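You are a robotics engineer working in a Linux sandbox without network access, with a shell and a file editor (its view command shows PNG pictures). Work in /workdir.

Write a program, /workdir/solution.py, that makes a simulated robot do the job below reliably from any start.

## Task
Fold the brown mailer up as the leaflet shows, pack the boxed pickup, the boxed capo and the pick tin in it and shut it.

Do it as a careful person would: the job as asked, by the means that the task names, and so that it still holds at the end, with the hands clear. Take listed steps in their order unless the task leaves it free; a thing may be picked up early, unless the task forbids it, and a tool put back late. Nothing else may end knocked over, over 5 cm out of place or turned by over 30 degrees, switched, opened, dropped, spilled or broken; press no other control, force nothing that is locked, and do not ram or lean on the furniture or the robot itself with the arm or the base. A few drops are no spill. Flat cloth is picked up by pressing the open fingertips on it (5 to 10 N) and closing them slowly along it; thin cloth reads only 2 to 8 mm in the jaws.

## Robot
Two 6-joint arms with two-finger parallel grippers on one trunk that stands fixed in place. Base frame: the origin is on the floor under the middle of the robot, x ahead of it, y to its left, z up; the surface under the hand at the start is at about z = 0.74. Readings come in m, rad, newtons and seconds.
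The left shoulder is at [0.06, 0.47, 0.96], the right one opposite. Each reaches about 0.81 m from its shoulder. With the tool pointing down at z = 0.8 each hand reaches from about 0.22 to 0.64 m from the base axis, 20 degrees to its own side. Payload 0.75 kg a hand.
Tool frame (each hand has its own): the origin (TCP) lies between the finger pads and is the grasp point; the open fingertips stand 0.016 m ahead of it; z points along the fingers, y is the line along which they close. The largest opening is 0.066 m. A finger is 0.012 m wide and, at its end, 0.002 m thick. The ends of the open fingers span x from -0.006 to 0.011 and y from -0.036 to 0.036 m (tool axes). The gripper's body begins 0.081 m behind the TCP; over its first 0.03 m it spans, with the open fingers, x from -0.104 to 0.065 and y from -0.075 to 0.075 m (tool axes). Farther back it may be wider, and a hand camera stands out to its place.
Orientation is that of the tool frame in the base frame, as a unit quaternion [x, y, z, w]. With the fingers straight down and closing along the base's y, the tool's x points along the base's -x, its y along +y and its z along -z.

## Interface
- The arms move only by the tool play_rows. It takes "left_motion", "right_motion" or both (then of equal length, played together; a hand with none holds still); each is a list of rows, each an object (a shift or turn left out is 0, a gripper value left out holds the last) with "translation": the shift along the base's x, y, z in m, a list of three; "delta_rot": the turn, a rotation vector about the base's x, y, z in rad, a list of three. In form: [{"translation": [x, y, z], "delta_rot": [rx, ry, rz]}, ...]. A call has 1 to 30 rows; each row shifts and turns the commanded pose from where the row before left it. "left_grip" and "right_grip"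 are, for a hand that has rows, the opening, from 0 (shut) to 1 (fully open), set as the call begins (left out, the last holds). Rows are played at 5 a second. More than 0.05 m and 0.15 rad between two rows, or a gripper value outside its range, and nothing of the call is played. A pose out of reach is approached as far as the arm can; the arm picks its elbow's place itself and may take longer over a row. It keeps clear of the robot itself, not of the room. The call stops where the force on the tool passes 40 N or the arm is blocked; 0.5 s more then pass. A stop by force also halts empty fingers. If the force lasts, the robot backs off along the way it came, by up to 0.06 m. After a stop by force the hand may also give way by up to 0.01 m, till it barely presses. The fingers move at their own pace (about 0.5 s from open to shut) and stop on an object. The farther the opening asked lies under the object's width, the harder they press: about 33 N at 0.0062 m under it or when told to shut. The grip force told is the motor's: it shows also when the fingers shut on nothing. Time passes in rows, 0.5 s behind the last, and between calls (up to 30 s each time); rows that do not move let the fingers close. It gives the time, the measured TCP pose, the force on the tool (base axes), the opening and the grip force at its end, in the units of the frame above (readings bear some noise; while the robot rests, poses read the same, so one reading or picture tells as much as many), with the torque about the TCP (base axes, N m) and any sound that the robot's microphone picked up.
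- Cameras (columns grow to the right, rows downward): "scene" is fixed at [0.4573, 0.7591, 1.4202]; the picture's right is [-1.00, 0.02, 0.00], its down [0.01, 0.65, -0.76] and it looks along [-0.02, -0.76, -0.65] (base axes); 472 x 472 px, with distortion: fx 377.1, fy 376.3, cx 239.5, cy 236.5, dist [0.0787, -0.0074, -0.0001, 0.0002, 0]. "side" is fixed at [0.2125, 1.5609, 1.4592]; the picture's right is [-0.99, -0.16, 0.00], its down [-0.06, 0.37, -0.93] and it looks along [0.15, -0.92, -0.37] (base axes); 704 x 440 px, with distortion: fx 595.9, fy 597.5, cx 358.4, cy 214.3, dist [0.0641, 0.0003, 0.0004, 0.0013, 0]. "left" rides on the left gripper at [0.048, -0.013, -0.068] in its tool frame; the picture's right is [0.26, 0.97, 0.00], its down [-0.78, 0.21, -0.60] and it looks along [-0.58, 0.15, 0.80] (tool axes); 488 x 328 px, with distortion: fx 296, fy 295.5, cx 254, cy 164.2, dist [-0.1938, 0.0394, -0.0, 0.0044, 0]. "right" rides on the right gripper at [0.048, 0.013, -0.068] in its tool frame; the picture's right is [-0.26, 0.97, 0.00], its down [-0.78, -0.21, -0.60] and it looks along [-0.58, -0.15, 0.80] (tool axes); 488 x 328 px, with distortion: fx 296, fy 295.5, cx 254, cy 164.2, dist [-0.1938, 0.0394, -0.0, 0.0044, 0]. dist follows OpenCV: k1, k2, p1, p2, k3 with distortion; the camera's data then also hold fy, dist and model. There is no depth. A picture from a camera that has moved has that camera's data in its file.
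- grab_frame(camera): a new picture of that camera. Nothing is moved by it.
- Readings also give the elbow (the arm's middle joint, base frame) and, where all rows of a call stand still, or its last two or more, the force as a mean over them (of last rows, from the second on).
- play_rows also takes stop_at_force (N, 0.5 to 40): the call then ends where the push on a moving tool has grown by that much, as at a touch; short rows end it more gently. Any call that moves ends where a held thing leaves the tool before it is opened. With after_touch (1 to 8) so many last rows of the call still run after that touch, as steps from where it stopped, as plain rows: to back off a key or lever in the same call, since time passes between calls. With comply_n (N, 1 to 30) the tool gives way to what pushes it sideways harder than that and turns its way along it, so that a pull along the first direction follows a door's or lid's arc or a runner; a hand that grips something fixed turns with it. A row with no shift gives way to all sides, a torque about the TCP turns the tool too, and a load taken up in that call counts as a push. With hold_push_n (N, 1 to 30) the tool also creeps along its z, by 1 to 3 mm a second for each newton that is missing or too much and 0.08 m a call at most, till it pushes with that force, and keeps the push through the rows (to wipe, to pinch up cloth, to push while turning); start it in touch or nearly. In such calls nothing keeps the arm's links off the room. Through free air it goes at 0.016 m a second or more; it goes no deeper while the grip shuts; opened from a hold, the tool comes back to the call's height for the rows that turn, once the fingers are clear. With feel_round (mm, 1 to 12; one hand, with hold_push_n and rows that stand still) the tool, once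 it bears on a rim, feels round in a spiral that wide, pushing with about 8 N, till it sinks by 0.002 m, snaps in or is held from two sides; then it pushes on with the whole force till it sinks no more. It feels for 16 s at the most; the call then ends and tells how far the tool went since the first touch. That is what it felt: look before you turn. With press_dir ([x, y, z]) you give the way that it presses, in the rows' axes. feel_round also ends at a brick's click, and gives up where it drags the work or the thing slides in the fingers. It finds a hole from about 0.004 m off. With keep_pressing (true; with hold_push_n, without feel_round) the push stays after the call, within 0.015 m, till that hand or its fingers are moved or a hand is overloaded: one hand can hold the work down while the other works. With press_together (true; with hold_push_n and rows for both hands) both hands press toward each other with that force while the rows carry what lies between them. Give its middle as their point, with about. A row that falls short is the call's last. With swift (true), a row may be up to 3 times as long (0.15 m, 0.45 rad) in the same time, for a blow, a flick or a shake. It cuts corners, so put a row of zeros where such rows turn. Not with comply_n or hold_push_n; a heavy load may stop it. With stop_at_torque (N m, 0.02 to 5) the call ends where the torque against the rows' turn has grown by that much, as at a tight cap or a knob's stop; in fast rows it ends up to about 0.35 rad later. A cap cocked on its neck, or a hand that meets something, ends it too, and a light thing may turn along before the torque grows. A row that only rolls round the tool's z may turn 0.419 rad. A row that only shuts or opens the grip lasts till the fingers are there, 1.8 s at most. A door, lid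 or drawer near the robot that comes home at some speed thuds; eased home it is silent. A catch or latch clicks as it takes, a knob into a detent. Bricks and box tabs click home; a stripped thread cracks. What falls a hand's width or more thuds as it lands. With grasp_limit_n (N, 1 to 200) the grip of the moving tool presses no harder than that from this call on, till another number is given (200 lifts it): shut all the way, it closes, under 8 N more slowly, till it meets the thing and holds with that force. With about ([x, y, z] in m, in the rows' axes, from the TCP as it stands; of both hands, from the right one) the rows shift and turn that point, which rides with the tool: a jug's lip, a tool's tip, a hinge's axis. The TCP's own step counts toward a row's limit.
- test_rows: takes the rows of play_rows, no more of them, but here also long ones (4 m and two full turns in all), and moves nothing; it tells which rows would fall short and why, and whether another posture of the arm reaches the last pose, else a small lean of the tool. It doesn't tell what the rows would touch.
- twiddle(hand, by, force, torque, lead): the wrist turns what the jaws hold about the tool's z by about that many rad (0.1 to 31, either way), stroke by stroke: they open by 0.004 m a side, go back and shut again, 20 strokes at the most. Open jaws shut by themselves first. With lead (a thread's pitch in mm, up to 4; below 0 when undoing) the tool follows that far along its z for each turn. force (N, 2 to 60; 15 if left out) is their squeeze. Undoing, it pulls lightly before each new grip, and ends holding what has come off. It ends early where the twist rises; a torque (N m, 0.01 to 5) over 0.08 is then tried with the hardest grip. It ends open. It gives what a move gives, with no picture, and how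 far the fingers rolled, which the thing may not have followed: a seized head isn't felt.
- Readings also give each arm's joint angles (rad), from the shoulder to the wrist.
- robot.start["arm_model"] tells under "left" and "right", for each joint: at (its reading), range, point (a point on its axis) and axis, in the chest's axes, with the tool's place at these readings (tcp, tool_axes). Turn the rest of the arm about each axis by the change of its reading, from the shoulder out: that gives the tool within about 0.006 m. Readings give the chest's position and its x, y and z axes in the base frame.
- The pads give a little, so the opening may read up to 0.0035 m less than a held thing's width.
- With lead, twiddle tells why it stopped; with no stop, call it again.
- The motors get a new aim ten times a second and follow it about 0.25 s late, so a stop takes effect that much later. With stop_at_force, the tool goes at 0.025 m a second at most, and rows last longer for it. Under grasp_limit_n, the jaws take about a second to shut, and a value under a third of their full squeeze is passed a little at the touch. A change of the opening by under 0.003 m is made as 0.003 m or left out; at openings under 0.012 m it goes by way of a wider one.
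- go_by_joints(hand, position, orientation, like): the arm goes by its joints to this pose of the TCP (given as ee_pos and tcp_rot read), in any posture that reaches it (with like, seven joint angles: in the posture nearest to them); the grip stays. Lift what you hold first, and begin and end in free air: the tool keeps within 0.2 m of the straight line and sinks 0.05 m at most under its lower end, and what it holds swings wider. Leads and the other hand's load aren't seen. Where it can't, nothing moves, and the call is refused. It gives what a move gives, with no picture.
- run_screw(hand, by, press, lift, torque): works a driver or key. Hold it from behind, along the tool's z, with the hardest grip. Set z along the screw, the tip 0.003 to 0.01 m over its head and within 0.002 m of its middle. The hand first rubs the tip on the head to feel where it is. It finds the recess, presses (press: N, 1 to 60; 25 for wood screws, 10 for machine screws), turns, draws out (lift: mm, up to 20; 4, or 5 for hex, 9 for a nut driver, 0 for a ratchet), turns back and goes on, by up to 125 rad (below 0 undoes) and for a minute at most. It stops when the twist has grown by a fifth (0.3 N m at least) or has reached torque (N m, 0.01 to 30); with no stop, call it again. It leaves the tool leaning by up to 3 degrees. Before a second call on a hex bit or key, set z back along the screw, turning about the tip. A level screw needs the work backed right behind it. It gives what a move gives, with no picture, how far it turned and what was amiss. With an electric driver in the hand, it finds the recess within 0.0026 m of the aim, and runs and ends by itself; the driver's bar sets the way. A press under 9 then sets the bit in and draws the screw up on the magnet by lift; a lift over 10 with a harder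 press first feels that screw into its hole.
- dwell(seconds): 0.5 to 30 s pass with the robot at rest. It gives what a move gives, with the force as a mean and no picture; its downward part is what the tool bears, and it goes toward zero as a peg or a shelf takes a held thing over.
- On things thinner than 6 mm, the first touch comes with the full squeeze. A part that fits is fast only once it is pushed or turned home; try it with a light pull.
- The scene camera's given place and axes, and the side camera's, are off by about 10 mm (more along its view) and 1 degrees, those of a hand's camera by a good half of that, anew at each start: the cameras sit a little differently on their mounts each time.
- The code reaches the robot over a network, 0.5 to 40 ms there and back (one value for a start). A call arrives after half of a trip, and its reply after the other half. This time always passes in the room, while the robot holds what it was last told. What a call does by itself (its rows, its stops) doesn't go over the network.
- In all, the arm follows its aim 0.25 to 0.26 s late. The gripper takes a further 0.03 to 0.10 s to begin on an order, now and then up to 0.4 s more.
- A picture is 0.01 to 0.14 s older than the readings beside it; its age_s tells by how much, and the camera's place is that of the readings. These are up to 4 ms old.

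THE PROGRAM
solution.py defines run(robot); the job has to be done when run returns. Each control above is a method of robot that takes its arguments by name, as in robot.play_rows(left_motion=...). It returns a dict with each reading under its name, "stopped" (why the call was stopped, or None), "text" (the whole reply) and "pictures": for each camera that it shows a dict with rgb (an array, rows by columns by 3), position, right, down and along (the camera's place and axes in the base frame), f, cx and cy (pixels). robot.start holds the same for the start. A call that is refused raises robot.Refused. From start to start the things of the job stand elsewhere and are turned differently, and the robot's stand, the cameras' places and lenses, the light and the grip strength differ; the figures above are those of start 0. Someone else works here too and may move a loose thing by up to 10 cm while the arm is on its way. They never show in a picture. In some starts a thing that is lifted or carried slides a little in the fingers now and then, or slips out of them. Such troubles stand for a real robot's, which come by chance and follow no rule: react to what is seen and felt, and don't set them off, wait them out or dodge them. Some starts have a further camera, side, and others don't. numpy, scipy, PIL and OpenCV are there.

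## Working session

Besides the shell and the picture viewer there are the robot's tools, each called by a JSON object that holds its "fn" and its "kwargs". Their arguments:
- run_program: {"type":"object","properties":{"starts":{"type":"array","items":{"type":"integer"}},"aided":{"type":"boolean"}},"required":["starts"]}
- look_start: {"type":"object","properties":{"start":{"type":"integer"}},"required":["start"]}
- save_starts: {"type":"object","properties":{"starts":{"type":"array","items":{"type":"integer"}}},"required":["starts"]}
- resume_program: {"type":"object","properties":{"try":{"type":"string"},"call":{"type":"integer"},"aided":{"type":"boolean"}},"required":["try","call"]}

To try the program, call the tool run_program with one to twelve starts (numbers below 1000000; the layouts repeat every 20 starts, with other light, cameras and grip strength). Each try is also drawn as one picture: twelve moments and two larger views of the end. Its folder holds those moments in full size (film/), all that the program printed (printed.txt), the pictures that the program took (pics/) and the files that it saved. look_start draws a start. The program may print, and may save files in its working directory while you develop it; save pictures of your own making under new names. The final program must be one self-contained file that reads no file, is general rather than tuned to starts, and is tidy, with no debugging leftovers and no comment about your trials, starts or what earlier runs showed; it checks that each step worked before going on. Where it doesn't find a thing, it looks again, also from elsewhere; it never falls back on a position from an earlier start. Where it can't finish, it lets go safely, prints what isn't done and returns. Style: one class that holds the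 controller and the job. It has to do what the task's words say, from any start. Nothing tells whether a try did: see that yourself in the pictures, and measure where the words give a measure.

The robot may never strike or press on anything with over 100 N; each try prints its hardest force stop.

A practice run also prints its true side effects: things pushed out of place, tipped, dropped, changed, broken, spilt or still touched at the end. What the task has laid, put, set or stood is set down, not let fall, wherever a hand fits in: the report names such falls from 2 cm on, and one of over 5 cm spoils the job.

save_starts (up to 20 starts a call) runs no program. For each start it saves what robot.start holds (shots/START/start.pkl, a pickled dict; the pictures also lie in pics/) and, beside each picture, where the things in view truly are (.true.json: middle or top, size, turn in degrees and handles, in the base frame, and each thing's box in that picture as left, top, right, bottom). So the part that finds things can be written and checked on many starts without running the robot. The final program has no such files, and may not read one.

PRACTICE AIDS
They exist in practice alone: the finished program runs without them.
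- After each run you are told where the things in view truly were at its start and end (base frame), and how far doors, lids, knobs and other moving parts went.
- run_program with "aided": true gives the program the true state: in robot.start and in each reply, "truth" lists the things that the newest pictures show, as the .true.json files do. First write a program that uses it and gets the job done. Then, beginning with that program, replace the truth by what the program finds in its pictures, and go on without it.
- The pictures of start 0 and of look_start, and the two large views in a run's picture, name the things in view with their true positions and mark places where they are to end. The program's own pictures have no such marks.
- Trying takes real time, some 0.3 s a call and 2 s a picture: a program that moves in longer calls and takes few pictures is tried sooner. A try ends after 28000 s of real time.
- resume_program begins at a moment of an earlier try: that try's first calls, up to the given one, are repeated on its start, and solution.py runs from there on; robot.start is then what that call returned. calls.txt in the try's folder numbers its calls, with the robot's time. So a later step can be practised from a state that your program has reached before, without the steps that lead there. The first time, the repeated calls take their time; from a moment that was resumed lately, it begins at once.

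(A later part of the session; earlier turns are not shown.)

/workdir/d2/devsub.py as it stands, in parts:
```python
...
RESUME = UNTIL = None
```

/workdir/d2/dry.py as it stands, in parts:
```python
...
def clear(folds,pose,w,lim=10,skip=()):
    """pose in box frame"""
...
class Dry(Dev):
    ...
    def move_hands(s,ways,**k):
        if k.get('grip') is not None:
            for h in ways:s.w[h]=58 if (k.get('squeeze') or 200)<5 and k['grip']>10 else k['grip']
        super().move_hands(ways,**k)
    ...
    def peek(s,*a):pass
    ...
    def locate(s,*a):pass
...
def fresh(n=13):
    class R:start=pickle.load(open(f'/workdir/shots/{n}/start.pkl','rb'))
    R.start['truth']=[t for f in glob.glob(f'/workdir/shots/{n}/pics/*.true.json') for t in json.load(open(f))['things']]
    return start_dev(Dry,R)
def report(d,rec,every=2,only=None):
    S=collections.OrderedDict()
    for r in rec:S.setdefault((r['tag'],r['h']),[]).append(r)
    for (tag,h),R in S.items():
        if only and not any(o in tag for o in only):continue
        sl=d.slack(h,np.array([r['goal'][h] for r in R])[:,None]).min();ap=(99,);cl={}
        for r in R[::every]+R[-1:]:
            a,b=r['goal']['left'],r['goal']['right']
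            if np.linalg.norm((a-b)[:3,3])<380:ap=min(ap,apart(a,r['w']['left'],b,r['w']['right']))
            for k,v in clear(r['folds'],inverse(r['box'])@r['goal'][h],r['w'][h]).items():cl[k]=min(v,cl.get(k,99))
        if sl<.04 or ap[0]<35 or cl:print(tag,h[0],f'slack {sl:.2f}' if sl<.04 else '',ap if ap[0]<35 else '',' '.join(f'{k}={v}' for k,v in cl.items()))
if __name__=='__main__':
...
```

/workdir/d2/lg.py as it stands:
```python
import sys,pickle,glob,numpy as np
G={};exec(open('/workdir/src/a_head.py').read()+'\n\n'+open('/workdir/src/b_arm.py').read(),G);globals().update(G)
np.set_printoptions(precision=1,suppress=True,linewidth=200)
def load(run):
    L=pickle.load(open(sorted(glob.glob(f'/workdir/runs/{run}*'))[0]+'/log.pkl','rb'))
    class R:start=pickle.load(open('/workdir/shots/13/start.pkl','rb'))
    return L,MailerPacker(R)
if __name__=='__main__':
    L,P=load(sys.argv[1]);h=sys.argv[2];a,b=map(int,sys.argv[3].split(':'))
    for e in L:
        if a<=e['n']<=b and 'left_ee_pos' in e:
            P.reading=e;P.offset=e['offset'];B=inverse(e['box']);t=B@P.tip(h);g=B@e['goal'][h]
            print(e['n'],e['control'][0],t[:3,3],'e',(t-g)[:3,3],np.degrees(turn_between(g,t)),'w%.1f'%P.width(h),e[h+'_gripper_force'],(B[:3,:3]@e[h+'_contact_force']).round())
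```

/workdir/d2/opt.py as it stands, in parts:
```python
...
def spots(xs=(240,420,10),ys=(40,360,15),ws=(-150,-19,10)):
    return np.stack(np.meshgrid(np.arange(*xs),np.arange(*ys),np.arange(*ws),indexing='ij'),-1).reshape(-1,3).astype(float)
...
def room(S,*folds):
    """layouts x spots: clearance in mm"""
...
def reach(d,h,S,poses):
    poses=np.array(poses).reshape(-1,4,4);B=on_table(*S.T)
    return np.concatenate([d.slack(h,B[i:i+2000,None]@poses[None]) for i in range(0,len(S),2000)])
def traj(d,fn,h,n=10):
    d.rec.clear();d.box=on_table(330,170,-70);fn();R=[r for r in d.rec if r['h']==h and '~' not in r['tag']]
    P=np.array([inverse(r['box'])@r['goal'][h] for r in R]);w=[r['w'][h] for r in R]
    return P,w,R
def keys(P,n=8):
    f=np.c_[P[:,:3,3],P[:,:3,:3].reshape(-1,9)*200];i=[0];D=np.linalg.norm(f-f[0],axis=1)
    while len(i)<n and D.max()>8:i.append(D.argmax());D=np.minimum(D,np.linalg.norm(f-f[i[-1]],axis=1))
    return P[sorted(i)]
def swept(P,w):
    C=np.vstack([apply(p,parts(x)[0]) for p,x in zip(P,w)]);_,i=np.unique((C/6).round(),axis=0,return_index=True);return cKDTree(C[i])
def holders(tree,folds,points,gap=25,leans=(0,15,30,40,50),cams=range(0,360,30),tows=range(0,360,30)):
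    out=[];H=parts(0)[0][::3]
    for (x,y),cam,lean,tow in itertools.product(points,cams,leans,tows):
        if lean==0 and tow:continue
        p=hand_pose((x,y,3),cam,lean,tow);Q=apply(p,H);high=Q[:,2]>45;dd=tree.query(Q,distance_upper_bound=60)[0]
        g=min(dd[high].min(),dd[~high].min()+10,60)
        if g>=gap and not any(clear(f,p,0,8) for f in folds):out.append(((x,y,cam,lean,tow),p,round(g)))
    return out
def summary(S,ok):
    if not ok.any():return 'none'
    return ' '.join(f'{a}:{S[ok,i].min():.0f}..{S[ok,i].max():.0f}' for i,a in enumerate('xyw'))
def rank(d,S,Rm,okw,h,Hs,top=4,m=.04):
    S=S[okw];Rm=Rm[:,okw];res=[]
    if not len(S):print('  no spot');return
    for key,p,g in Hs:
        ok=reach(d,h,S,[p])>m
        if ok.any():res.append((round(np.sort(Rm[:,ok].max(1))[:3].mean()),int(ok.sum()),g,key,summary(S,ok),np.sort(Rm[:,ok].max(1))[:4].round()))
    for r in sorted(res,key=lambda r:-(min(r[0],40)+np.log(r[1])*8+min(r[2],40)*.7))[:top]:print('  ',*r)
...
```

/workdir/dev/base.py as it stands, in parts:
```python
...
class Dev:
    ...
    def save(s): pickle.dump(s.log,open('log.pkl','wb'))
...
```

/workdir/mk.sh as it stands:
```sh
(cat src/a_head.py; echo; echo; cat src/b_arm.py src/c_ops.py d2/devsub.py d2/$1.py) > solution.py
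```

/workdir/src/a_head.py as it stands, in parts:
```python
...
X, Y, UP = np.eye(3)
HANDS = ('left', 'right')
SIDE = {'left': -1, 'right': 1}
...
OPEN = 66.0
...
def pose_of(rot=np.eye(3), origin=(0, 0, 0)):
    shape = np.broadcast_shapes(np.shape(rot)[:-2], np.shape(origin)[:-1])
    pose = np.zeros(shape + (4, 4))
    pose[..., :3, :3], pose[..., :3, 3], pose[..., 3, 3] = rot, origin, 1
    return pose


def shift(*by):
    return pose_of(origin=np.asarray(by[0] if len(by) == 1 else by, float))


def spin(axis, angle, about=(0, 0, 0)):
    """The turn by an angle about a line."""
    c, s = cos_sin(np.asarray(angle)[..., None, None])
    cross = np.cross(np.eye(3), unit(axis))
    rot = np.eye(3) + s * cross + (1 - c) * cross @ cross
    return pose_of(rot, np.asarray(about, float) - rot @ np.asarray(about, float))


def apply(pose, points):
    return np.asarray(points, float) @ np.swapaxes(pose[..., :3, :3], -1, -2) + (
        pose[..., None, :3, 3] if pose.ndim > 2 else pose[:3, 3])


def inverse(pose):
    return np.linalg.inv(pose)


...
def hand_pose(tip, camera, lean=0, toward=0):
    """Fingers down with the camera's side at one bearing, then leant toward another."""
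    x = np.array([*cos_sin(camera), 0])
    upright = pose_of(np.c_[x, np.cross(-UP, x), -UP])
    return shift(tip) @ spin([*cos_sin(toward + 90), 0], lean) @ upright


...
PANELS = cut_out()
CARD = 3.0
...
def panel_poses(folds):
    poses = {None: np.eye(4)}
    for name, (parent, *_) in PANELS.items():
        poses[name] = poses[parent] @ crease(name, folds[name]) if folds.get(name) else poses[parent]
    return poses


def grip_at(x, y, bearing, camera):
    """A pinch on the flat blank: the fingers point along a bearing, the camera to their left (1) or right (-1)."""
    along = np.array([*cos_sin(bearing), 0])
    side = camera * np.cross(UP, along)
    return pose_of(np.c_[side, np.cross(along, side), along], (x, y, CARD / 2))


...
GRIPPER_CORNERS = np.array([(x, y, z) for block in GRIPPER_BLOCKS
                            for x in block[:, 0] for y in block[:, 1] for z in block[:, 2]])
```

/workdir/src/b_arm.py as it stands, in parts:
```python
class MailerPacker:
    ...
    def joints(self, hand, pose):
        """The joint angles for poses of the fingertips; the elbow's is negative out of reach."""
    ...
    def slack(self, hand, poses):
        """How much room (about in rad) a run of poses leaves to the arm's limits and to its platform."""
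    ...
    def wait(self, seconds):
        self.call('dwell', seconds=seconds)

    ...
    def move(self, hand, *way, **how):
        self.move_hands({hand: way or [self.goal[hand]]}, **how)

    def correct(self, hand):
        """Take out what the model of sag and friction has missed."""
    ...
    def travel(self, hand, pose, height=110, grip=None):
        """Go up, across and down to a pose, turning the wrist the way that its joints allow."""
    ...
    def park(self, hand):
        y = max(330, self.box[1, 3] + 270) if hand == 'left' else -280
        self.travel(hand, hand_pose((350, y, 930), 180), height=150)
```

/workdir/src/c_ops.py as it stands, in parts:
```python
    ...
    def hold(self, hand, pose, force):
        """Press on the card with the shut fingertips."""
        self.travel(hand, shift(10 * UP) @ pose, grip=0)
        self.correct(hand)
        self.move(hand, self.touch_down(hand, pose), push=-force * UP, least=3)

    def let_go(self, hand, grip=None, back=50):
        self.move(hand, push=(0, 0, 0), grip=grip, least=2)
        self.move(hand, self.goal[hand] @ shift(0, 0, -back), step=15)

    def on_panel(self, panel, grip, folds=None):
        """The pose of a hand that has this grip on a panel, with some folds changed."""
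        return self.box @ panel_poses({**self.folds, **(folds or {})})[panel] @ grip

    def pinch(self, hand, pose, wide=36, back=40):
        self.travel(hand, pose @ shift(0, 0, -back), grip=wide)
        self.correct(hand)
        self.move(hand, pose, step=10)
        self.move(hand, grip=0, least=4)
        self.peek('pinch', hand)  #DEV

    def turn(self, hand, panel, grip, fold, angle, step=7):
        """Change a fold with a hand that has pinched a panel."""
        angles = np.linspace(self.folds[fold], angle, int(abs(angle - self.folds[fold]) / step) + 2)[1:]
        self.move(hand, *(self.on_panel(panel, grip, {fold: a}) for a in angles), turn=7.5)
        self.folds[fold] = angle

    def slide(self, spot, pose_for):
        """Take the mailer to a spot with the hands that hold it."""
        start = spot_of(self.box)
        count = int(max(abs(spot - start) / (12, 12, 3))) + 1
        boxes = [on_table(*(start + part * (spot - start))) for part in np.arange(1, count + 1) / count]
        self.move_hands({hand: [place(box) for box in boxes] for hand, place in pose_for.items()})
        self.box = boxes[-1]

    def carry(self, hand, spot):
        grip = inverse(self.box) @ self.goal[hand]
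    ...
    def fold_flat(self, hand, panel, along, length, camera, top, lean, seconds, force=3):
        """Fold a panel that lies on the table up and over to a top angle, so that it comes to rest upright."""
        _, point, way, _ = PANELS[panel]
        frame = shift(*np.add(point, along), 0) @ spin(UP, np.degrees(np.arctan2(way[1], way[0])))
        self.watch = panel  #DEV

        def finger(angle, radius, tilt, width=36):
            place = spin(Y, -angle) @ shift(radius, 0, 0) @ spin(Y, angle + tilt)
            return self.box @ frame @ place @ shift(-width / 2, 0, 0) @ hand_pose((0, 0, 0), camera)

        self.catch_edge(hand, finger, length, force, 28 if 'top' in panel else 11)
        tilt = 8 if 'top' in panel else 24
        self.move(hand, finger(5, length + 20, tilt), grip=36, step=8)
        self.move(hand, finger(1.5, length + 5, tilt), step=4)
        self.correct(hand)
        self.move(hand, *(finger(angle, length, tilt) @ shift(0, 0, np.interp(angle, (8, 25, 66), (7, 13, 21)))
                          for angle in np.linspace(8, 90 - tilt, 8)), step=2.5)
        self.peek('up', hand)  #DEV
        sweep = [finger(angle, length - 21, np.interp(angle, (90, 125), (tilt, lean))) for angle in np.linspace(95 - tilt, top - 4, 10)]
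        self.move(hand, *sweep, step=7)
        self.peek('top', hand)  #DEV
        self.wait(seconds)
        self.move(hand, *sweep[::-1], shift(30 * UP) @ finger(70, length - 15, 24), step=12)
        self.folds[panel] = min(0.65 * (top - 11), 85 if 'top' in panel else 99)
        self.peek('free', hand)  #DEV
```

```bash
cd /workdir; python3 d2/sheet.py 042; python3 d2/sheet.py 042 280,284,290,293; python3 d2/lg.py 042 left 274:284; python3 d2/lg.py 042 left 176:189;  python3 d2/lg.py 042 right 176:189
```

```text
[('27 at', 'sc'), ('56 caught', 'le'), ('60 up', 'le'), ('62 top', 'le'), ('65 free', 'le'), ('75 at', 'sc'), ('109 caught', 'ri'), ('114 up', 'ri'), ('116 top', 'ri'), ('119 free', 'ri'), ('130 at', 'sc'), ('165 caught', 'ri'), ('171 up', 'ri'), ('173 top', 'ri'), ('176 free', 'ri'), ('189 at', 'sc'), ('220 caught', 'le'), ('257 caught', 'le'), ('263 up', 'le'), ('265 top', 'le'), ('268 free', 'le'), ('280 pinch', 'le'), ('284 at', 'sc'), ('290 at', 'sc'), ('293 end', 'sc'), ('294 end', 'si'), ('295 end', 'le'), ('296 end', 'ri')]
274 p [-180.4   -1.2  109.1] e [-0.2 -1.2 -0.5] [-9.7 -3.8 54.9] w36.0 0.0 [-4. -4. -1.]
275 p [-181.9   -0.3  109.1] e [-1.7 -0.3 -0.5] [-0.3  0.4  0.2] w36.0 0.1 [-4. -3. -2.]
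276 p [-181.4   -1.4   91.4] e [-1.2 -1.4  0.6] [ 0.2  0.4 -0.1] w36.0 0.1 [2. 1. 5.]
277 p [-181.    -0.6   90.1] e [-0.8 -0.6 -0.6] [ 0.   0.3 -0.2] w36.0 0.0 [-5. -7.  1.]
278 p [-177.7   -0.6   50.7] e [-1.  -0.6 -0.2] [-0.4  0.2 -0.3] w36.0 0.1 [0. 3. 5.]
279 p [-177.5   -1.    49.9] e [-0.8 -1.  -1. ] [-0.2  0.2 -0. ] w0.0 25.8 [-0. -0.  1.]
281 p [-158.9  -17.2   49.6] e [-0.4  0.7 -0.9] [0.  0.2 0.2] w0.0 25.3 [-6. -5.  0.]
282 p [-176.5    0.8   50.1] e [ 0.3  0.8 -0.8] [0.1 0.1 0.2] w30.0 0.0 [-8. -1.  1.]
283 p [-182.5    0.4   98.8] e [-1.4  0.4 -1.9] [0.1 0.3 0.4] w30.0 0.1 [ 0.  0. -7.]
177 p [-48.   -0.8   4.8] e [-2.9 -0.4 -0.4] [ 0.2  0.1 -0.4] w0.0 25.7 [-2.  1. 20.]
178 p [-48.   -0.8   4.8] e [-2.9 -0.4 -0.4] [ 0.2  0.1 -0.4] w0.0 25.8 [-1. -0. 19.]
179 p [-46.2  -1.1   6.3] e [-1.1 -0.6  1. ] [-0.1 -0.3  0. ] w0.0 26.2 [-0. -2. -3.]
180 p [-63.6  -1.7  51.7] e [-1.4 -1.8 -0.6] [-0.4  0.1  0.1] w0.0 25.4 [ 6.  5. -7.]
181 p [-265.5   77.6  188.5] e [-0.3 -1.1 -0.6] [-0.  -0.   0.3] w0.0 26.0 [-1. -8. -3.]
182 p [-265.5   77.8  188.7] e [-0.3 -0.9 -0.4] [-0.   0.   0.3] w0.0 26.0 [-1. -8. -3.]
183 d [-265.5   78.   188.8] e [-0.3 -0.6 -0.3] [ 0.1 -0.   0.3] w0.0 26.0 [-1. -8. -2.]
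184 p [-265.5   78.7  189.5] e [-0.4  0.1  0.4] [ 0.1 -0.   0.3] w0.0 26.1 [-0. -5. -1.]
185 p [-265.6   79.   189.6] e [-0.4  0.3  0.5] [ 0.2 -0.   0.3] w0.0 25.7 [-1. -5. -0.]
186 p [-265.6   79.1  189.6] e [-0.4  0.4  0.5] [ 0.2 -0.   0.3] w0.0 25.6 [-1. -5. -0.]
187 p [-265.6   79.2  189.7] e [-0.4  0.5  0.6] [ 0.2 -0.   0.4] w0.0 25.3 [-1. -4. -2.]
188 p [-265.7   79.3  189.8] e [-0.5  0.6  0.7] [ 0.2 -0.   0.4] w0.0 26.1 [-1. -5. -1.]
177 p [453.9  28.1 188.8] e [-1.2 -0.2 -0.3] [0.3 0.  0.2] w35.6 0.0 [-4.  8. -3.]
178 p [454.9  28.  189.2] e [-0.2 -0.3 -0. ] [ 0.2 -0.2  0.2] w35.6 0.0 [-4.  7. -1.]
179 p [454.9  27.9 189.2] e [-0.2 -0.4 -0. ] [ 0.2 -0.2  0.2] w35.6 0.1 [-3.  6. -1.]
180 p [455.   27.8 189.2] e [-0.1 -0.5 -0. ] [ 0.2 -0.2  0.1] w35.6 0.1 [-3.  6. -1.]
181 p [455.1  27.3 189.2] e [ 0. -1.  0.] [ 0.2 -0.3  0.1] w35.6 0.0 [-2.  5. -1.]
182 p [455.1  27.3 189.2] e [ 0. -1.  0.] [ 0.2 -0.3  0.1] w35.6 0.0 [-3.  4. -3.]
183 d [455.2  27.3 189.2] e [ 0.1 -1.   0. ] [ 0.2 -0.3  0.2] w35.6 0.0 [-3.  4. -2.]
184 p [ 60.3  -2.4 107.9] e [ 0.3 -2.4 -1.2] [-0.3 -0.1  0.1] w35.6 0.2 [13. -8.  0.]
185 p [55.1 -0.8 22. ] e [-4.9 -0.8  9. ] [0.5 0.9 0.2] w0.0 25.7 [ 8. -5. 10.]
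186 p [54.6 -0.9 21.6] e [-5.4 -0.9  8.6] [0.5 1.1 0.3] w0.0 25.7 [-9.  4. 11.]
187 p [52.1 -0.8  6.9] e [-7.9 -0.8  5.9] [ 0.5  1.4 -0. ] w0.0 25.9 [-3.  1.  7.]
188 p [59.2 -2.6  6.1] e [-0.8 -2.6 -0.8] [ 1.  -0.5  1.3] w0.0 25.3 [-14.   6.  18.]
```

View /workdir/tmp/a.png

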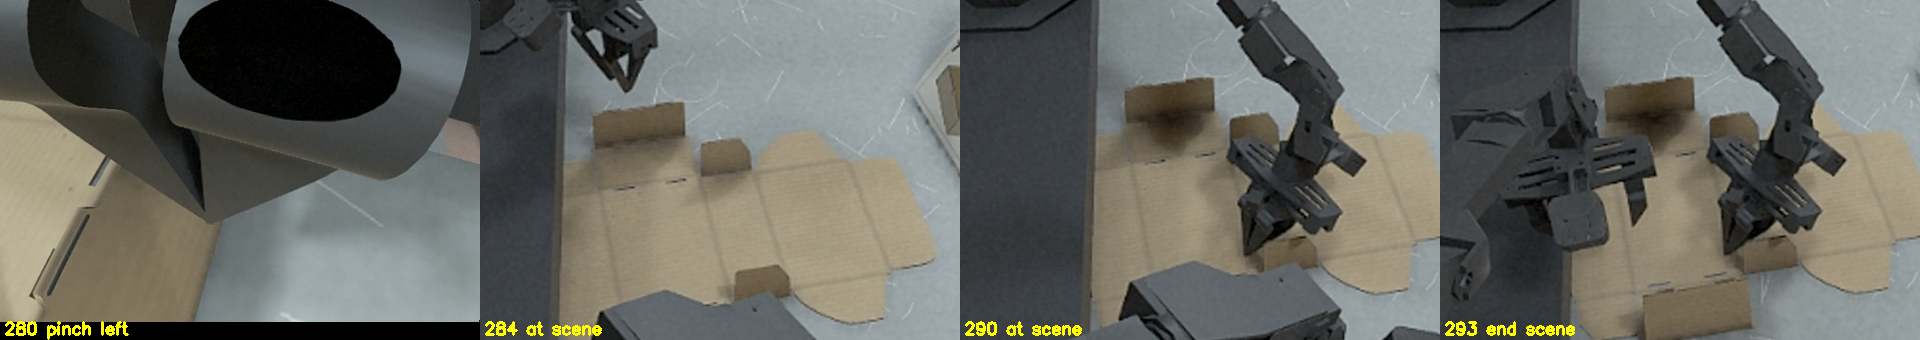

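```bash
cd /workdir; python3 - <<'E'
import re
s=open('src/c_ops.py').read()
s=s.replace("""        self.folds[panel] = min(0.65 * (top - 11), 85 if 'top' in panel else 99)
""","""        self.folds[panel] = 91
        if 'top' in panel:
            self.folds[panel.replace('top', 'inner')] = 12
""")
s=s.replace("def pinch(self, hand, pose, wide=36, back=40):","def pinch(self, hand, pose, wide=46, back=40):")
open('src/c_ops.py','w').write(s)
E
sh mk.sh j1; cat > tmp/o1.py <<'E'
import sys;sys.path.insert(0,'/workdir/d2')
from opt import *
d,_=fresh()
S=spots((260,341,10),(130,261,15),(-115,-79,5))
F0={'left back ear':91,'right back ear':91}
Rm=room(S,F0)
for first,h,o,cam,lean,pts in (('right','left','right',90,20,[(x,0) for x in (0,20,40,60)]),('left','right','left',-90,25,[(-x,0) for x in (0,20,40,60)])):
    F=dict(F0);F.update({first+' top':95,first+' inner':15});d.folds=dict.fromkeys(PANELS,0.);d.folds.update(F)
    P,w,R=traj(d,lambda:d.fold_flat(h,h+' top',(0,0),72.1,cam,174,lean,5,2),h)
    okw=reach(d,h,S,keys(P))>.03
    print(first,'first; work',summary(S,okw))
    Hs=holders(swept(P,w),[F],pts,gap=30,leans=(0,10,20,30))
    Hs=[x for x in Hs if not clear(F,x[1],0,22)]
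    rank(d,S,Rm,okw,o,Hs,top=6)
E
python3 tmp/o1.py
```

```text
right first; work x:260..340 y:130..250 w:-115..-80
   0 164 45 (0, 0, 270, 30, 0) x:270..340 y:130..175 w:-115..-80 [-16. -10.  25.  31.]
   -6 83 42 (20, 0, 270, 20, 30) x:260..340 y:130..160 w:-115..-85 [-28.  -8.  19.  19.]
   -6 125 34 (0, 0, 30, 30, 0) x:280..340 y:130..175 w:-115..-80 [-16. -13.  12.  22.]
   -6 127 31 (0, 0, 0, 30, 0) x:280..340 y:130..175 w:-115..-80 [-16. -13.  12.  22.]
   -11 94 60 (60, 0, 180, 10, 0) x:280..340 y:130..175 w:-105..-80 [-33. -13.  12.  22.]
   -13 101 42 (20, 0, 270, 20, 330) x:280..340 y:130..175 w:-115..-80 [-36. -15.  12.  17.]
left first; work x:260..340 y:130..250 w:-105..-80
   46 337 41 (-20, 0, 0, 20, 60) x:260..340 y:130..250 w:-105..-80 [42. 44. 52. 58.]
   46 337 45 (-20, 0, 0, 20, 90) x:260..340 y:130..250 w:-105..-80 [42. 44. 52. 58.]
   46 337 53 (-20, 0, 270, 20, 150) x:260..340 y:130..250 w:-105..-80 [42. 44. 52. 58.]
   46 337 55 (-40, 0, 0, 20, 60) x:260..340 y:130..250 w:-105..-80 [42. 44. 52. 58.]
   46 337 60 (-40, 0, 0, 20, 90) x:260..340 y:130..250 w:-105..-80 [42. 44. 52. 58.]
   46 337 51 (-40, 0, 0, 30, 60) x:260..340 y:130..250 w:-105..-80 [42. 44. 52. 58.]
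```

```bash
cd /workdir; cat >> src/c_ops.py <<'E'

    # ---- folding what stands

    def sweep(self, hand, panel, point, facing, first, top, seconds, depth=20):
        """Push a standing panel round its crease with the side of the shut fingers."""
        def finger(angle):
            return shift(apply(self.on_panel(panel, np.eye(4), {panel: angle}), point)) @ facing @ shift(0, 0, depth)

        self.travel(hand, finger(first) @ shift(0, 0, -40), grip=0)
        self.correct(hand)
        self.move(hand, *(finger(angle) for angle in np.linspace(first, top, 14)), step=10)
        self.peek('top', hand)  #DEV
        self.wait(seconds)
        self.move(hand, *(finger(angle) for angle in np.linspace(top, 70, 6)), finger(70) @ shift(0, 0, -40), step=15)
        self.folds[panel] = 85
        self.peek('free', hand)  #DEV

    def straddle(self, hand, camera, angle, tilt, radius, width):
        """Open jaws over a side wall, of which the outer finger bears on the wall."""
        wall = self.box @ spin(UP, 90 - 90 * SIDE[hand]) @ shift(103.2, 0, CARD / 2) @ spin(Y, -angle)
        touch = 69.2 if angle + tilt < 90 else radius
        return (wall @ shift(touch, 0, -CARD / 2) @ spin(Y, angle + tilt) @ shift(-width / 2, 0, radius - touch)
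                @ hand_pose((0, 0, 0), camera))

    def roll(self, hand, camera):
        first = self.folds[hand + ' outer']
        self.travel(hand, self.straddle(hand, camera, first - 8, 48, 58, OPEN) @ shift(0, 0, -45), grip=OPEN)
        self.correct(hand)
        self.move(hand, self.straddle(hand, camera, first - 8, 48, 58, OPEN), step=8)
        self.peek('straddle', hand)  #DEV
        self.move(hand, *(self.straddle(hand, camera, angle, np.interp(angle, (40, 90), (48, 12)), 52, OPEN)
                          for angle in np.linspace(first, 90, 10)), step=6)
        self.peek('upright', hand, 'side')  #DEV
        for radius, width in ((48, 52), (38, 44), (31, 32), (28, 20), (28, 12)):
            self.move(hand, self.straddle(hand, camera, 90, 3, radius, width), grip=width, step=4)
            self.peek(f'w{width}', hand)  #DEV
        self.move(hand, grip=0, least=4)
        self.peek('shut', hand, 'side')  #DEV
        self.let_go(hand, 30, 70)
        self.peek('free', hand, 'side')  #DEV
E
cat > d2/j1.py <<'E'
def drag(d):
    d.drag(np.array([295,190,-95]));d.park('left');d.locate()
def ears(d):
    d.hold('right',d.box@hand_pose((75,92,CARD),0,30,0),13);d.locate()
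    d.fold_flat('left','left back ear',(0,92),58.5,90,152,24,15);d.let_go('right');d.park('right')
    d.hold('left',d.box@hand_pose((-45,92,CARD),270,18,240),13);d.locate()
    d.fold_flat('right','right back ear',(0,92),58.5,-90,156,33,15);d.park('right');d.let_go('left')
def rhook(d):
    d.hold('right',d.box@hand_pose((60,0,CARD),0,30,0),13);d.locate()
    d.fold_flat('left','left top',(0,0),72.1,90,170,20,5,2);d.let_go('right');d.park('right')
def lhook(d):
    d.hold('left',d.box@hand_pose((-40,0,CARD),270,20,150),13);d.locate()
    d.fold_flat('right','right top',(0,0),72.1,-90,170,25,5,2);d.park('right');d.let_go('left')
def carry(d,x,y,w):
    d.locate();d.pinch('left',d.on_panel('left inner',grip_at(-222,0,0,1)));d.carry('left',np.array([x,y,w]));d.let_go('left',30);d.locate()
def front(d):
    carry(d,356,150,-55)
    d.hold('left',d.box@hand_pose((70,52,CARD),300,30,120),15);d.locate()
    d.fold_flat('right','front',(70,0),69.1,-90,152,35,15,force=3.5);d.park('right');d.let_go('left');d.locate('front','scene','side')
def facing(d,*a):return pose_of(d.box[:3,:3])@hand_pose((0,0,0),*a)
def fears(d):
    d.hold('left',d.box@hand_pose((-30,20,CARD),270,20,150),13);d.locate()
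    d.sweep('right','right front ear',(130,-124,-9),facing(d,-60,22,-60),-20,152,8);d.park('right');d.let_go('left');d.park('left')
    d.hold('right',d.box@hand_pose((50,30,CARD),-60,35,-30),13);d.locate()
    d.sweep('left','left front ear',(-130,-124,-9),facing(d,180,5,180),-20,152,8);d.let_go('right');d.park('right');d.locate('fears','scene','side')
EAR=grip_at(-128,96,-55,1)
def back(d):
    d.pinch('left',d.on_panel('left back ear',EAR));d.turn('left','left back ear',EAR,'back',90);d.peek('up','side','scene')
    d.carry('left',np.array([340,80,-60]));d.locate('back','scene','side')
def outer(d,h,cam):
    g=grip_at(222*SIDE[h],0,90+90*SIDE[h],cam);d.pinch(h,d.on_panel(h+' inner',g));f=dict(d.folds)
    d.move(h,*[d.on_panel(h+' inner',g,{h+' outer':60*t,h+' top':f[h+' top']-35*t,h+' inner':f[h+' inner']-5*t}) for t in np.linspace(.1,1,10)]);d.peek('raised',h)
    d.wait(5);d.move(h,*[d.on_panel(h+' inner',g,{h+' outer':60-30*t,h+' top':f[h+' top']-35+30*t,h+' inner':f[h+' inner']-5+5*t}) for t in np.linspace(.2,1,5)])
    d.let_go(h,40);d.folds[h+' outer']=30;d.locate('rest',h)
def router(d):outer(d,'right',-1)
def rroll(d):
    d.roll('right',-90);d.folds.update({'right outer':90,'right top':90,'right inner':90});d.park('right')
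def louter(d):
    d.let_go('left',30);d.locate('let','scene','side');outer(d,'left',1)
def lroll(d):
    d.roll('left',90);d.park('left')
STAGES=[drag,ears,rhook,lhook,front,fears,back,router,rroll,louter,lroll];RESUME=None and ("042_start33","lhook")
E
sh mk.sh j1; python3 d2/dry.py front fears back outer roll
```

```text
front:17 carry l   f+:LI=0 f-:LI=0
front:19 fold_flat r slack -0.07 (34, 'cam', 'f+') 
fears:23 sweep r   f-:RFE=0 f+:RFE=0 f-:RI=6 f+:F=1
fears:24 hold~ r slack -0.04  cam:F=0 cam:RFE=0 rail:RI=0
fears:24 hold r slack -0.06  cam:F=0 f-:RFE=0 rail:RI=0
fears:25 sweep l  (26, 'house', 'rail') f+:LFE=0 f+:LI=9 f-:LFE=4
fears:25 let_go r slack -0.06  cam:F=0 f-:RFE=0 rail:RI=0 cam:RI=0
back:28 pinch l   f+:LBE=0
back:28 turn l slack -0.06  f+:LBE=0 f-:LFE=3
back:29 carry l slack -0.12  f-:LFE=0 f-:LBE=0 f+:F=0 f-:F=0
router:35 outer~ r   cam:L=3 cam:T=8 cam:RW=1
router:35 outer r slack -0.27 (6, 'rail', 'rail') cam:L=1 cam:RW=1 f+:RI=0 cam:T=1
rroll:37 roll~ r slack -0.17 (10, 'rail', 'rail') cam:L=6 cam:T=0 rail:L=4 rail:T=0 f-:RW=0 house:T=0
rroll:37 roll r  (30, 'rail', 'rail') f+:RI=0 f-:RO=0 f-:RT=0 f-:RI=0 house:RW=0 house:L=0 house:T=0 f-:RFE=0 f-:RBE=0 f+:RBE=0
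rroll:37 park~ r   house:T=0
louter:39 let_go l slack -0.15  f-:LFE=7
louter:39 outer~ l   cam:L=3 cam:T=8 cam:LW=1
louter:39 outer l   cam:L=1 cam:LW=1 f+:LI=0 f-:LI=0 cam:T=1
lroll:41 roll~ l slack -0.33  cam:L=0 cam:T=0 cam:LW=2 rail:L=0 rail:T=0 f+:L=0 rail:LW=1 f+:LW=0 f+:LI=9 house:T=0
lroll:41 roll l slack -0.44  f-:LI=0 f+:LO=0 f+:LT=0 f+:LI=0 house:LW=0 house:L=0 house:T=0 f+:LFE=0 f+:LBE=0
lroll:41 park~ l   house:T=0 rail:T=5 f-:LW=6
calls 326
```

```bash
cd /workdir; cat > tmp/o2.py <<'E'
import sys;sys.path.insert(0,'/workdir/d2')
from opt import *
d,_=fresh()
print(d.limits['left'].T)
S=spots((280,421,10),(0,301,15),(-130,-29,10))
UPF={'left back ear':88,'right back ear':88,'left front ear':85,'right front ear':85,'front':88,'back':90,'left top':88,'right top':88,'left inner':12,'right inner':12}
def ok(h,P,m=.04):return reach(d,h,S,P)>m
def show(t,o):
    print(t,o.sum(),end=' ')
    for w in (-110,-90,-70,-50):
        k=o&(S[:,2]==w)&(S[:,0]==340);print(f'| {w}:',(f'{S[k,1].min():.0f}..{S[k,1].max():.0f}' if k.any() else '-'),end=' ')
    print()
d.box=np.eye(4)
for h in HANDS:
    s=SIDE[h]
    for b in (-45,-55,-65):
      for cam in (1,-1):
        g=grip_at(128*s,96,b if s<0 else 180-b,cam)
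        P=[panel_poses({**UPF,'back':a})[h+' back ear']@g for a in (0,30,60,90)]
        if P[0][1,0]<0:continue
        show(f'{h} ear b{b} cam{cam} first',ok(h,P[:1]));show('      last',ok(h,P[3:]));show('      all',ok(h,P))
    for cam in (90,270):
        for tilts in ((48,12,0),(35,10,0)):
            P=[d.straddle(h,cam,a,t,52,66) for a,t in zip((25,90,90),tilts)]
            show(f'{h} roll cam_y{P[0][1,0]:.0f} {tilts}',ok(h,P))
    for cam in (1,-1):
        for lean in (25,40):
            g=grip_at(222*s,0,90+90*s,cam);P=[panel_poses({**UPF,h+' outer':o,h+' top':t})[h+' inner']@g for o,t in ((0,88),(lean+20,58))]
            show(f'{h} outer cam_y{P[0][1,0]:.0f} lean{lean}',ok(h,P))
E
python3 tmp/o2.py
```

```text
[[-3.1 -3.2 -0.2 -3.1 -1.8 -3.1]
 [ 3.1 -0.2  2.9  3.1  2.2  3.1]]
left ear b-45 cam1 first 1986 | -110: - | -90: 120..270 | -70: 0..300 | -50: 0..300 
      last 726 | -110: 0..90 | -90: - | -70: - | -50: - 
      all 281 | -110: - | -90: - | -70: - | -50: - 
left ear b-55 cam1 first 1750 | -110: - | -90: 210..270 | -70: 0..300 | -50: 0..300 
      last 1072 | -110: 0..165 | -90: - | -70: - | -50: - 
      all 241 | -110: - | -90: - | -70: - | -50: - 
left ear b-65 cam1 first 1472 | -110: - | -90: - | -70: 75..300 | -50: 0..300 
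      last 1873 | -110: 0..180 | -90: 0..270 | -70: - | -50: - 
      all 421 | -110: - | -90: - | -70: - | -50: - 
left roll cam_y-1 (48, 12, 0) 2099 | -110: 0..300 | -90: 0..300 | -70: 90..300 | -50: - 
left roll cam_y-1 (35, 10, 0) 2174 | -110: 0..300 | -90: 0..300 | -70: 0..300 | -50: - 
left roll cam_y1 (48, 12, 0) 145 | -110: - | -90: - | -70: - | -50: - 
left roll cam_y1 (35, 10, 0) 145 | -110: - | -90: - | -70: - | -50: - 
left outer cam_y1 lean25 3010 | -110: 0..255 | -90: 0..300 | -70: 0..300 | -50: 0..300 
left outer cam_y1 lean40 2941 | -110: 0..255 | -90: 0..300 | -70: 0..300 | -50: 0..300 
left outer cam_y-1 lean25 3465 | -110: 0..300 | -90: 0..300 | -70: 0..300 | -50: 0..300 
left outer cam_y-1 lean40 3389 | -110: 0..300 | -90: 0..300 | -70: 0..300 | -50: 0..300 
right ear b-45 cam-1 first 376 | -110: 0..45 | -90: - | -70: - | -50: - 
      last 1037 | -110: - | -90: - | -70: 0..210 | -50: 15..210 
      all 16 | -110: - | -90: - | -70: - | -50: - 
right ear b-55 cam-1 first 280 | -110: 0..0 | -90: - | -70: - | -50: - 
      last 1094 | -110: - | -90: - | -70: 0..195 | -50: 0..180 
      all 11 | -110: - | -90: - | -70: - | -50: - 
right ear b-65 cam-1 first 184 | -110: - | -90: - | -70: - | -50: - 
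      last 1209 | -110: - | -90: 0..180 | -70: 0..180 | -50: 0..150 
      all 18 | -110: - | -90: - | -70: - | -50: - 
right roll cam_y1 (48, 12, 0) 0 | -110: - | -90: - | -70: - | -50: - 
right roll cam_y1 (35, 10, 0) 16 | -110: - | -90: - | -70: - | -50: - 
right roll cam_y-1 (48, 12, 0) 677 | -110: - | -90: 0..120 | -70: 0..105 | -50: 0..75 
right roll cam_y-1 (35, 10, 0) 748 | -110: 0..45 | -90: 0..120 | -70: 0..105 | -50: 0..75 
right outer cam_y-1 lean25 891 | -110: 0..90 | -90: 0..90 | -70: 0..75 | -50: 0..60 
right outer cam_y-1 lean40 329 | -110: 0..15 | -90: 0..15 | -70: 0..15 | -50: 0..30 
right outer cam_y1 lean25 814 | -110: 0..90 | -90: 0..90 | -70: 0..75 | -50: 0..60 
right outer cam_y1 lean40 261 | -110: 0..15 | -90: 0..15 | -70: 0..30 | -50: 0..30 
```

```bash
cd /workdir; cat > tmp/o3.py <<'E'
exec(open('tmp/o2.py').read().split('for h in HANDS')[0].replace("print(d.limits['left'].T)",''))
g=grip_at(-128,96,-55,1);P=[panel_poses({**UPF,'back':a})['left back ear']@g for a in (0,45,90)]
for sp in ((340,150,-60),(340,150,-90)):why(d,'left',sp,P)
def tilted(p,psi):return p@spin(Y,psi)
for h in HANDS:
    s=SIDE[h]
    for psi in (27,40):
        P=[d.straddle(h,90*-s,a,t,52,66) for a,t in zip((25,60,90,90),(48,35,12,0))]
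        P=[p@spin(Y,-psi) for p in P]
        show(f'{h} roll psi{psi} cam_y{P[-1][1,0]:.1f} z_y{P[-1][1,2]:.1f}',ok(h,P))
    for psi in (27,45):
        for lean in (30,45):
            g=grip_at(222*s,0,90+90*s,s)@spin(Y,-psi);P=[panel_poses({**UPF,h+' outer':o,h+' top':t})[h+' inner']@g for o,t in ((0,88),(lean+20,58))]
            show(f'{h} outer psi{psi} cam_y{P[0][1,0]:.1f} z_y{P[0][1,2]:.1f} lean{lean}',ok(h,P))
E
python3 tmp/o3.py
```

```text
[-101.   96.   29.] [-0.2  -0.52  1.33 -0.59  1.57  2.7 ] plat 191 slack 0.36
[-101.   66.   46.] [-0.51 -1.02  1.85 -0.22  0.82  2.29] plat 77 slack 0.32
[-101.   34.   36.] [-1.08 -0.99  2.06  0.98  0.76  0.76] plat -14 slack -0.13
[-101.   96.   29.] [-0.37 -0.08  0.38 -0.39  2.16  2.73] plat 275 slack -0.08
[-101.   66.   46.] [-0.51 -0.84  1.52 -0.12  1.04  2.72] plat 128 slack 0.33
[-101.   34.   36.] [-0.85 -1.03  2.16  1.58  0.43  0.84] plat 8 slack -0.02
left roll psi27 cam_y-0.9 z_y0.5 724 | -110: 0..90 | -90: - | -70: - | -50: - 
left roll psi40 cam_y-0.8 z_y0.6 68 | -110: - | -90: - | -70: - | -50: - 
left outer psi27 cam_y-0.9 z_y0.5 lean30 1824 | -110: 0..225 | -90: 0..300 | -70: - | -50: - 
left outer psi27 cam_y-0.9 z_y0.5 lean45 1777 | -110: 0..225 | -90: 0..300 | -70: - | -50: - 
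left outer psi45 cam_y-0.7 z_y0.7 lean30 905 | -110: 0..120 | -90: 0..240 | -70: - | -50: - 
left outer psi45 cam_y-0.7 z_y0.7 lean45 883 | -110: 0..120 | -90: 0..240 | -70: - | -50: - 
right roll psi27 cam_y-0.9 z_y0.5 820 | -110: - | -90: - | -70: 0..180 | -50: 0..180 
right roll psi40 cam_y-0.8 z_y0.6 495 | -110: - | -90: - | -70: - | -50: 90..210 
right outer psi27 cam_y-0.9 z_y0.5 lean30 1162 | -110: - | -90: 0..120 | -70: 0..135 | -50: 0..150 
right outer psi27 cam_y-0.9 z_y0.5 lean45 796 | -110: - | -90: 0..45 | -70: 0..90 | -50: 0..120 
right outer psi45 cam_y-0.7 z_y0.7 lean30 1288 | -110: - | -90: 0..150 | -70: 0..195 | -50: 0..225 
right outer psi45 cam_y-0.7 z_y0.7 lean45 939 | -110: - | -90: 0..90 | -70: 0..135 | -50: 0..180 
```

```bash
cd /workdir; cat > tmp/e0.py <<'E'
import sys;sys.path.insert(0,'/workdir/d2')
from opt import *
d,_=fresh();d.box=np.eye(4)
S=spots((300,461,10),(0,321,10),(-140,-29,5))
UPF={'left back ear':88,'right back ear':88,'left front ear':85,'right front ear':85,'front':88,'back':90,'left top':88,'right top':88,'left inner':12,'right inner':12}
def best(t,sl,Rm,m=.04):
    o=sl>m
    if not o.any():print(t,'none',sl.max().round(2));return
    sc=np.where(o,np.minimum(Rm.min(0),40)+np.minimum(sl,.15)*200,-999);i=sc.argmax()
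    print(t,o.sum(),summary(S,o),'fixed',S[i],'room %d slack %.2f'%(Rm[:,i].min(),sl[i]),'worst free',np.sort(Rm[:,o].max(1))[:3].round())
E
cat > tmp/o4.py <<'E'
exec(open('tmp/e0.py').read())
Rm=room(S,UPF);np.save('tmp/Rup.npy',Rm)
H={b:reach(d,'left',S,[panel_poses(UPF)['left back ear']@grip_at(-128,96,b,1)]) for b in (-55,-65,-72)}
for b in H:best(f'ear {b}',H[b],Rm)
for h in HANDS:
    s=SIDE[h];Hh=H[-65] if h=='right' else 9
    for psi in (25,35):
      for t0 in (48,38):
        P=[d.straddle(h,90*-s,a,t,52,66)@spin(Y,-psi) for a,t in zip((25,60,90,90),(t0,35,12,0))]
        best(f'{h} roll psi{psi} t{t0}',np.minimum(Hh,reach(d,h,S,P)),Rm)
    for psi in (27,45):
        for lean in (30,45):
            g=grip_at(222*s,0,90+90*s,s)@spin(Y,-psi);P=[panel_poses({**UPF,h+' outer':o,h+' top':t})[h+' inner']@g for o,t in ((0,88),(lean+20,58))]
            best(f'{h} outer psi{psi} lean{lean}',np.minimum(Hh,reach(d,h,S,P)),Rm)
E
time python3 tmp/o4.py
```

```text
ear -55 6464 x:300..460 y:0..320 w:-140..-30 fixed [ 360.  240. -130.] room 40 slack 0.16 worst free [118. 129. 146.]
ear -65 8991 x:300..460 y:0..320 w:-140..-30 fixed [ 360.  180. -130.] room 40 slack 0.16 worst free [118. 139. 146.]
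ear -72 9295 x:300..460 y:0..320 w:-140..-30 fixed [ 320.  190. -110.] room 40 slack 0.19 worst free [118. 141. 146.]
left roll psi25 t48 5050 x:300..460 y:0..320 w:-140..-70 fixed [ 370.  170. -135.] room 42 slack 0.18 worst free [117. 138. 139.]
left roll psi25 t38 5022 x:300..460 y:0..320 w:-140..-70 fixed [ 370.  170. -135.] room 42 slack 0.18 worst free [117. 138. 139.]
left roll psi35 t48 1703 x:300..460 y:0..320 w:-140..-100 fixed [ 370.  240. -135.] room 41 slack 0.16 worst free [79. 89. 92.]
left roll psi35 t38 1701 x:300..460 y:0..320 w:-140..-100 fixed [ 370.  240. -135.] room 41 slack 0.16 worst free [79. 89. 92.]
left outer psi27 lean30 8822 x:300..460 y:0..320 w:-140..-30 fixed [ 310.  190. -105.] room 40 slack 0.18 worst free [118. 141. 146.]
left outer psi27 lean45 8444 x:300..460 y:0..320 w:-140..-30 fixed [ 320.  200. -105.] room 48 slack 0.18 worst free [118. 141. 146.]
left outer psi45 lean30 4494 x:300..460 y:0..320 w:-140..-30 fixed [350. 210. -90.] room 42 slack 0.20 worst free [118. 128. 141.]
left outer psi45 lean45 4315 x:300..460 y:0..320 w:-140..-30 fixed [350. 210. -90.] room 42 slack 0.20 worst free [118. 128. 141.]
right roll psi25 t48 1248 x:350..460 y:0..170 w:-85..-30 fixed [380. 150. -45.] room 17 slack 0.04 worst free [18. 46. 48.]
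right roll psi25 t38 1307 x:350..460 y:0..170 w:-85..-30 fixed [390. 140. -45.] room 13 slack 0.09 worst free [18. 48. 54.]
right roll psi35 t48 1143 x:370..460 y:0..190 w:-75..-30 fixed [390. 180. -50.] room 37 slack 0.10 worst free [53. 54. 61.]
right roll psi35 t38 1214 x:370..460 y:0..190 w:-75..-30 fixed [390. 180. -50.] room 37 slack 0.10 worst free [53. 54. 65.]
right outer psi27 lean30 2240 x:320..460 y:0..140 w:-140..-30 fixed [390. 120. -30.] room 31 slack 0.08 worst free [40. 41. 43.]
right outer psi27 lean45 1237 x:320..460 y:0..130 w:-115..-30 fixed [390. 120. -30.] room 31 slack 0.08 worst free [38. 41. 43.]
right outer psi45 lean30 2866 x:320..460 y:0..210 w:-135..-30 fixed [410. 180. -55.] room 34 slack 0.14 worst free [61. 74. 75.]
right outer psi45 lean45 1922 x:320..460 y:0..190 w:-115..-30 fixed [390. 170. -35.] room 40 slack 0.10 worst free [52. 67. 70.]
real	0m2.037s
user	0m2.116s
sys	0m0.124s
```

```bash
cd /workdir; python3 - <<'E'
s=open('src/c_ops.py').read()
s=s[:s.index('\n    # ---- folding what stands')]
s+='''
    # ---- folding what stands

    def sweep(self, hand, panel, point, facing, first, top, seconds, depth=16):
        """Push a standing panel round its crease with the shut fingers, which reach over its edge."""
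        facing = pose_of(self.box[:3, :3]) @ facing

        def finger(angle):
            pose = self.on_panel(panel, shift(point), {panel: angle})
            lean = facing[:3, 2] @ pose[:3, 2] / facing[2, 2]
            return shift(pose[:3, 3] - max(3, 7 + depth * lean) * pose[:3, 2]) @ facing

        self.travel(hand, shift(35 * UP) @ finger(first), grip=0)
        self.correct(hand)
        self.move(hand, *(finger(angle) for angle in np.linspace(first, top, 14)), step=10)
        self.peek('top', hand)  #DEV
        self.wait(seconds)
        self.move(hand, *(finger(angle) for angle in np.linspace(top, 70, 6)), shift(45 * UP) @ finger(70), step=15)
        self.folds[panel] = 85
        self.peek('free', hand)  #DEV

    def raise_outer(self, hand, slant=45):
        side = SIDE[hand]
        grip = grip_at(222 * side, 5, 90 + 90 * side, side) @ spin(Y, -slant)
        top, inner = self.folds[hand + ' top'], self.folds[hand + ' inner']

        def pose(outer, undo):
            return self.on_panel(hand + ' inner', grip, {hand + ' outer': outer, hand + ' top': top - undo * 0.8, hand + ' inner': inner - undo * 0.2})

        self.pinch(hand, pose(0, 0))
        self.move(hand, *(pose(62 * part, 30 * part) for part in np.linspace(0.1, 1, 10)))
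        self.peek('raised', hand)  #DEV
        self.wait(5)
        self.move(hand, *(pose(62 - 32 * part, 30 - 30 * part) for part in np.linspace(0.2, 1, 5)))
        self.let_go(hand, 40)
        self.folds[hand + ' outer'] = 30

    def straddle(self, hand, slant, angle, tilt, radius, width):
        """Open jaws over a side wall, of which the outer finger bears on the wall."""
        side = SIDE[hand]
        wall = self.box @ shift(0, 2.2 * slant - 64, 0) @ spin(UP, 90 - 90 * side) @ shift(103.2, 0, CARD / 2) @ spin(Y, -angle)
        touch = 69.2 if angle + tilt < 90 else radius
        return (wall @ shift(touch, 0, -CARD / 2) @ spin(Y, angle + tilt) @ shift(-width / 2, 0, radius - touch)
                @ hand_pose((0, 0, 0), -90 * side) @ spin(Y, -slant))

    def roll(self, hand, slant):
        first = self.folds[hand + ' outer']
        self.travel(hand, self.straddle(hand, slant, first - 8, 48, 58, OPEN) @ shift(0, 0, -45), grip=OPEN)
        self.correct(hand)
        self.move(hand, self.straddle(hand, slant, first - 8, 48, 58, OPEN), step=8)
        self.peek('straddle', hand)  #DEV
        self.move(hand, *(self.straddle(hand, slant, angle, np.interp(angle, (40, 90), (48, 12)), 52, OPEN)
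                          for angle in np.linspace(first, 90, 10)), step=6)
        self.peek('upright', hand, 'side')  #DEV
        for radius, width in ((48, 52), (38, 44), (31, 32), (28, 20), (28, 12)):
            self.move(hand, self.straddle(hand, slant, 90, 3, radius, width), grip=width, step=4)
            self.peek(f'w{width}', hand)  #DEV
        self.move(hand, grip=0, least=4)
        self.peek('shut', hand, 'side')  #DEV
        self.let_go(hand, 30, 70)
        self.peek('free', hand, 'side')  #DEV
'''
s=s.replace('''        self.move_hands({hand: [place(box) for box in boxes] for hand, place in pose_for.items()})
        self.box = boxes[-1]
''','''        self.box = boxes[-1]
        self.move_hands({hand: [place(box) for box in boxes] for hand, place in pose_for.items()})
''')
open('src/c_ops.py','w').write(s)
s=open('d2/dry.py').read()
s=s.replace("            for k,v in clear(","            if not tag.endswith(('carry','drag')):\n              for k,v in clear(")
s=s.replace("        if sl<.04 or ap","        if sl<0 and '-v' in sys.argv:\n            p=min((r['goal'][h] for r in R),key=lambda p:d.slack(h,p[None]));c=apply(p,GRIPPER_CORNERS);print('   ',(inverse(R[0]['box'])@p)[:3,3].round(),np.array2string(d.joints(h,p),precision=2),'plat',round(np.maximum(c[:,0]-180,c[:,2]-833).min()))\n        if sl<.04 or ap")
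open('d2/dry.py','w').write(s)
s=open('d2/j1.py').read()
s=s[:s.index('def facing')]+'''EAR=grip_at(-128,96,-62,1)
def back(d):
    d.pinch('left',d.on_panel('left back ear',EAR));d.turn('left','left back ear',EAR,'back',45)
    d.carry('left',np.array([400,175,-52]));d.turn('left','left back ear',EAR,'back',90);d.locate('back','scene','side')
def rear(d):
    d.sweep('right','right front ear',(130,-112,0),hand_pose((0,0,0),-70,32,-70),-20,152,8);d.locate()
def router(d):d.raise_outer('right');d.locate()
def rroll(d):
    d.roll('right',35);d.folds.update({'right outer':90,'right top':90,'right inner':90});d.locate()
STAGES=[drag,ears,rhook,lhook,front,back,rear,router,rroll];RESUME=None and ("042_start33","lhook")
'''
open('d2/j1.py','w').write(s)
E
sh mk.sh j1; python3 d2/dry.py -v front back rear outer roll
```

```text
    [  70. -134.   15.] [ 1.23 -0.68  1.41 -0.47  0.54  2.56] plat -1
front:19 fold_flat r slack -0.07 (34, 'cam', 'f+') 
back:22 pinch l   f+:LBE=0
back:22 turn l   f+:LBE=0
back:23 turn l   f+:LBE=0
rear:25 sweep r   f-:RFE=1 f+:RFE=0 f+:F=0
    [101.   5.  98.] [ 1.2  -0.06  0.17 -1.05  1.15  0.5 ] plat 88
router:26 raise_outer r slack -0.09 (16, 'rail', 'rail') f+:RI=0 f-:RI=2 rail:F=0 f+:F=0 f+:RFE=0
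rroll:28 roll~ r  (17, 'wrist', 'house') 
rroll:28 roll r  (29, 'rail', 'rail') f-:RO=0 f+:RI=0 f-:RT=0 f-:RI=0 f-:RFE=0 f-:RBE=0 cam:F=8 f+:RFE=0 f+:RBE=0
calls 275
```

```bash
cd /workdir; sed -i 's/grip_at(222 \* side, 5,/grip_at(216 * side, 8,/; s/pose(62 \* part, 30 \* part)/pose(58 * part, 40 * part)/; s/pose(62 - 32 \* part, 30 - 30 \* part)/pose(58 - 28 * part, 40 - 35 * part)/' src/c_ops.py; sed -i 's/carry(d,356,150,-55)/carry(d,368,150,-50)/; s/\[400,175,-52\]/[395,155,-52]/' d2/j1.py; sh mk.sh j1; python3 d2/dry.py -v front back rear outer roll; sed -i 's/RESUME=None and /RESUME=/' d2/j1.py; sh mk.sh j1
```

```text
front:19 fold_flat r  (34, 'cam', 'f+') 
back:22 pinch l   f+:LBE=0
back:22 turn l   f+:LBE=0
back:23 turn l   f+:LBE=0
rear:25 sweep r   f-:RFE=1 f+:RFE=0 f+:F=0
router:26 raise_outer r  (30, 'rail', 'rail') f+:RI=0 f-:RI=0 rail:F=3 f+:F=2 f+:RFE=0
rroll:28 roll r  (29, 'rail', 'rail') f-:RO=0 f+:RI=0 f-:RT=0 f-:RI=0 f-:RFE=0 f-:RBE=0 cam:F=8 f+:RFE=0 f+:RBE=0
calls 275
```

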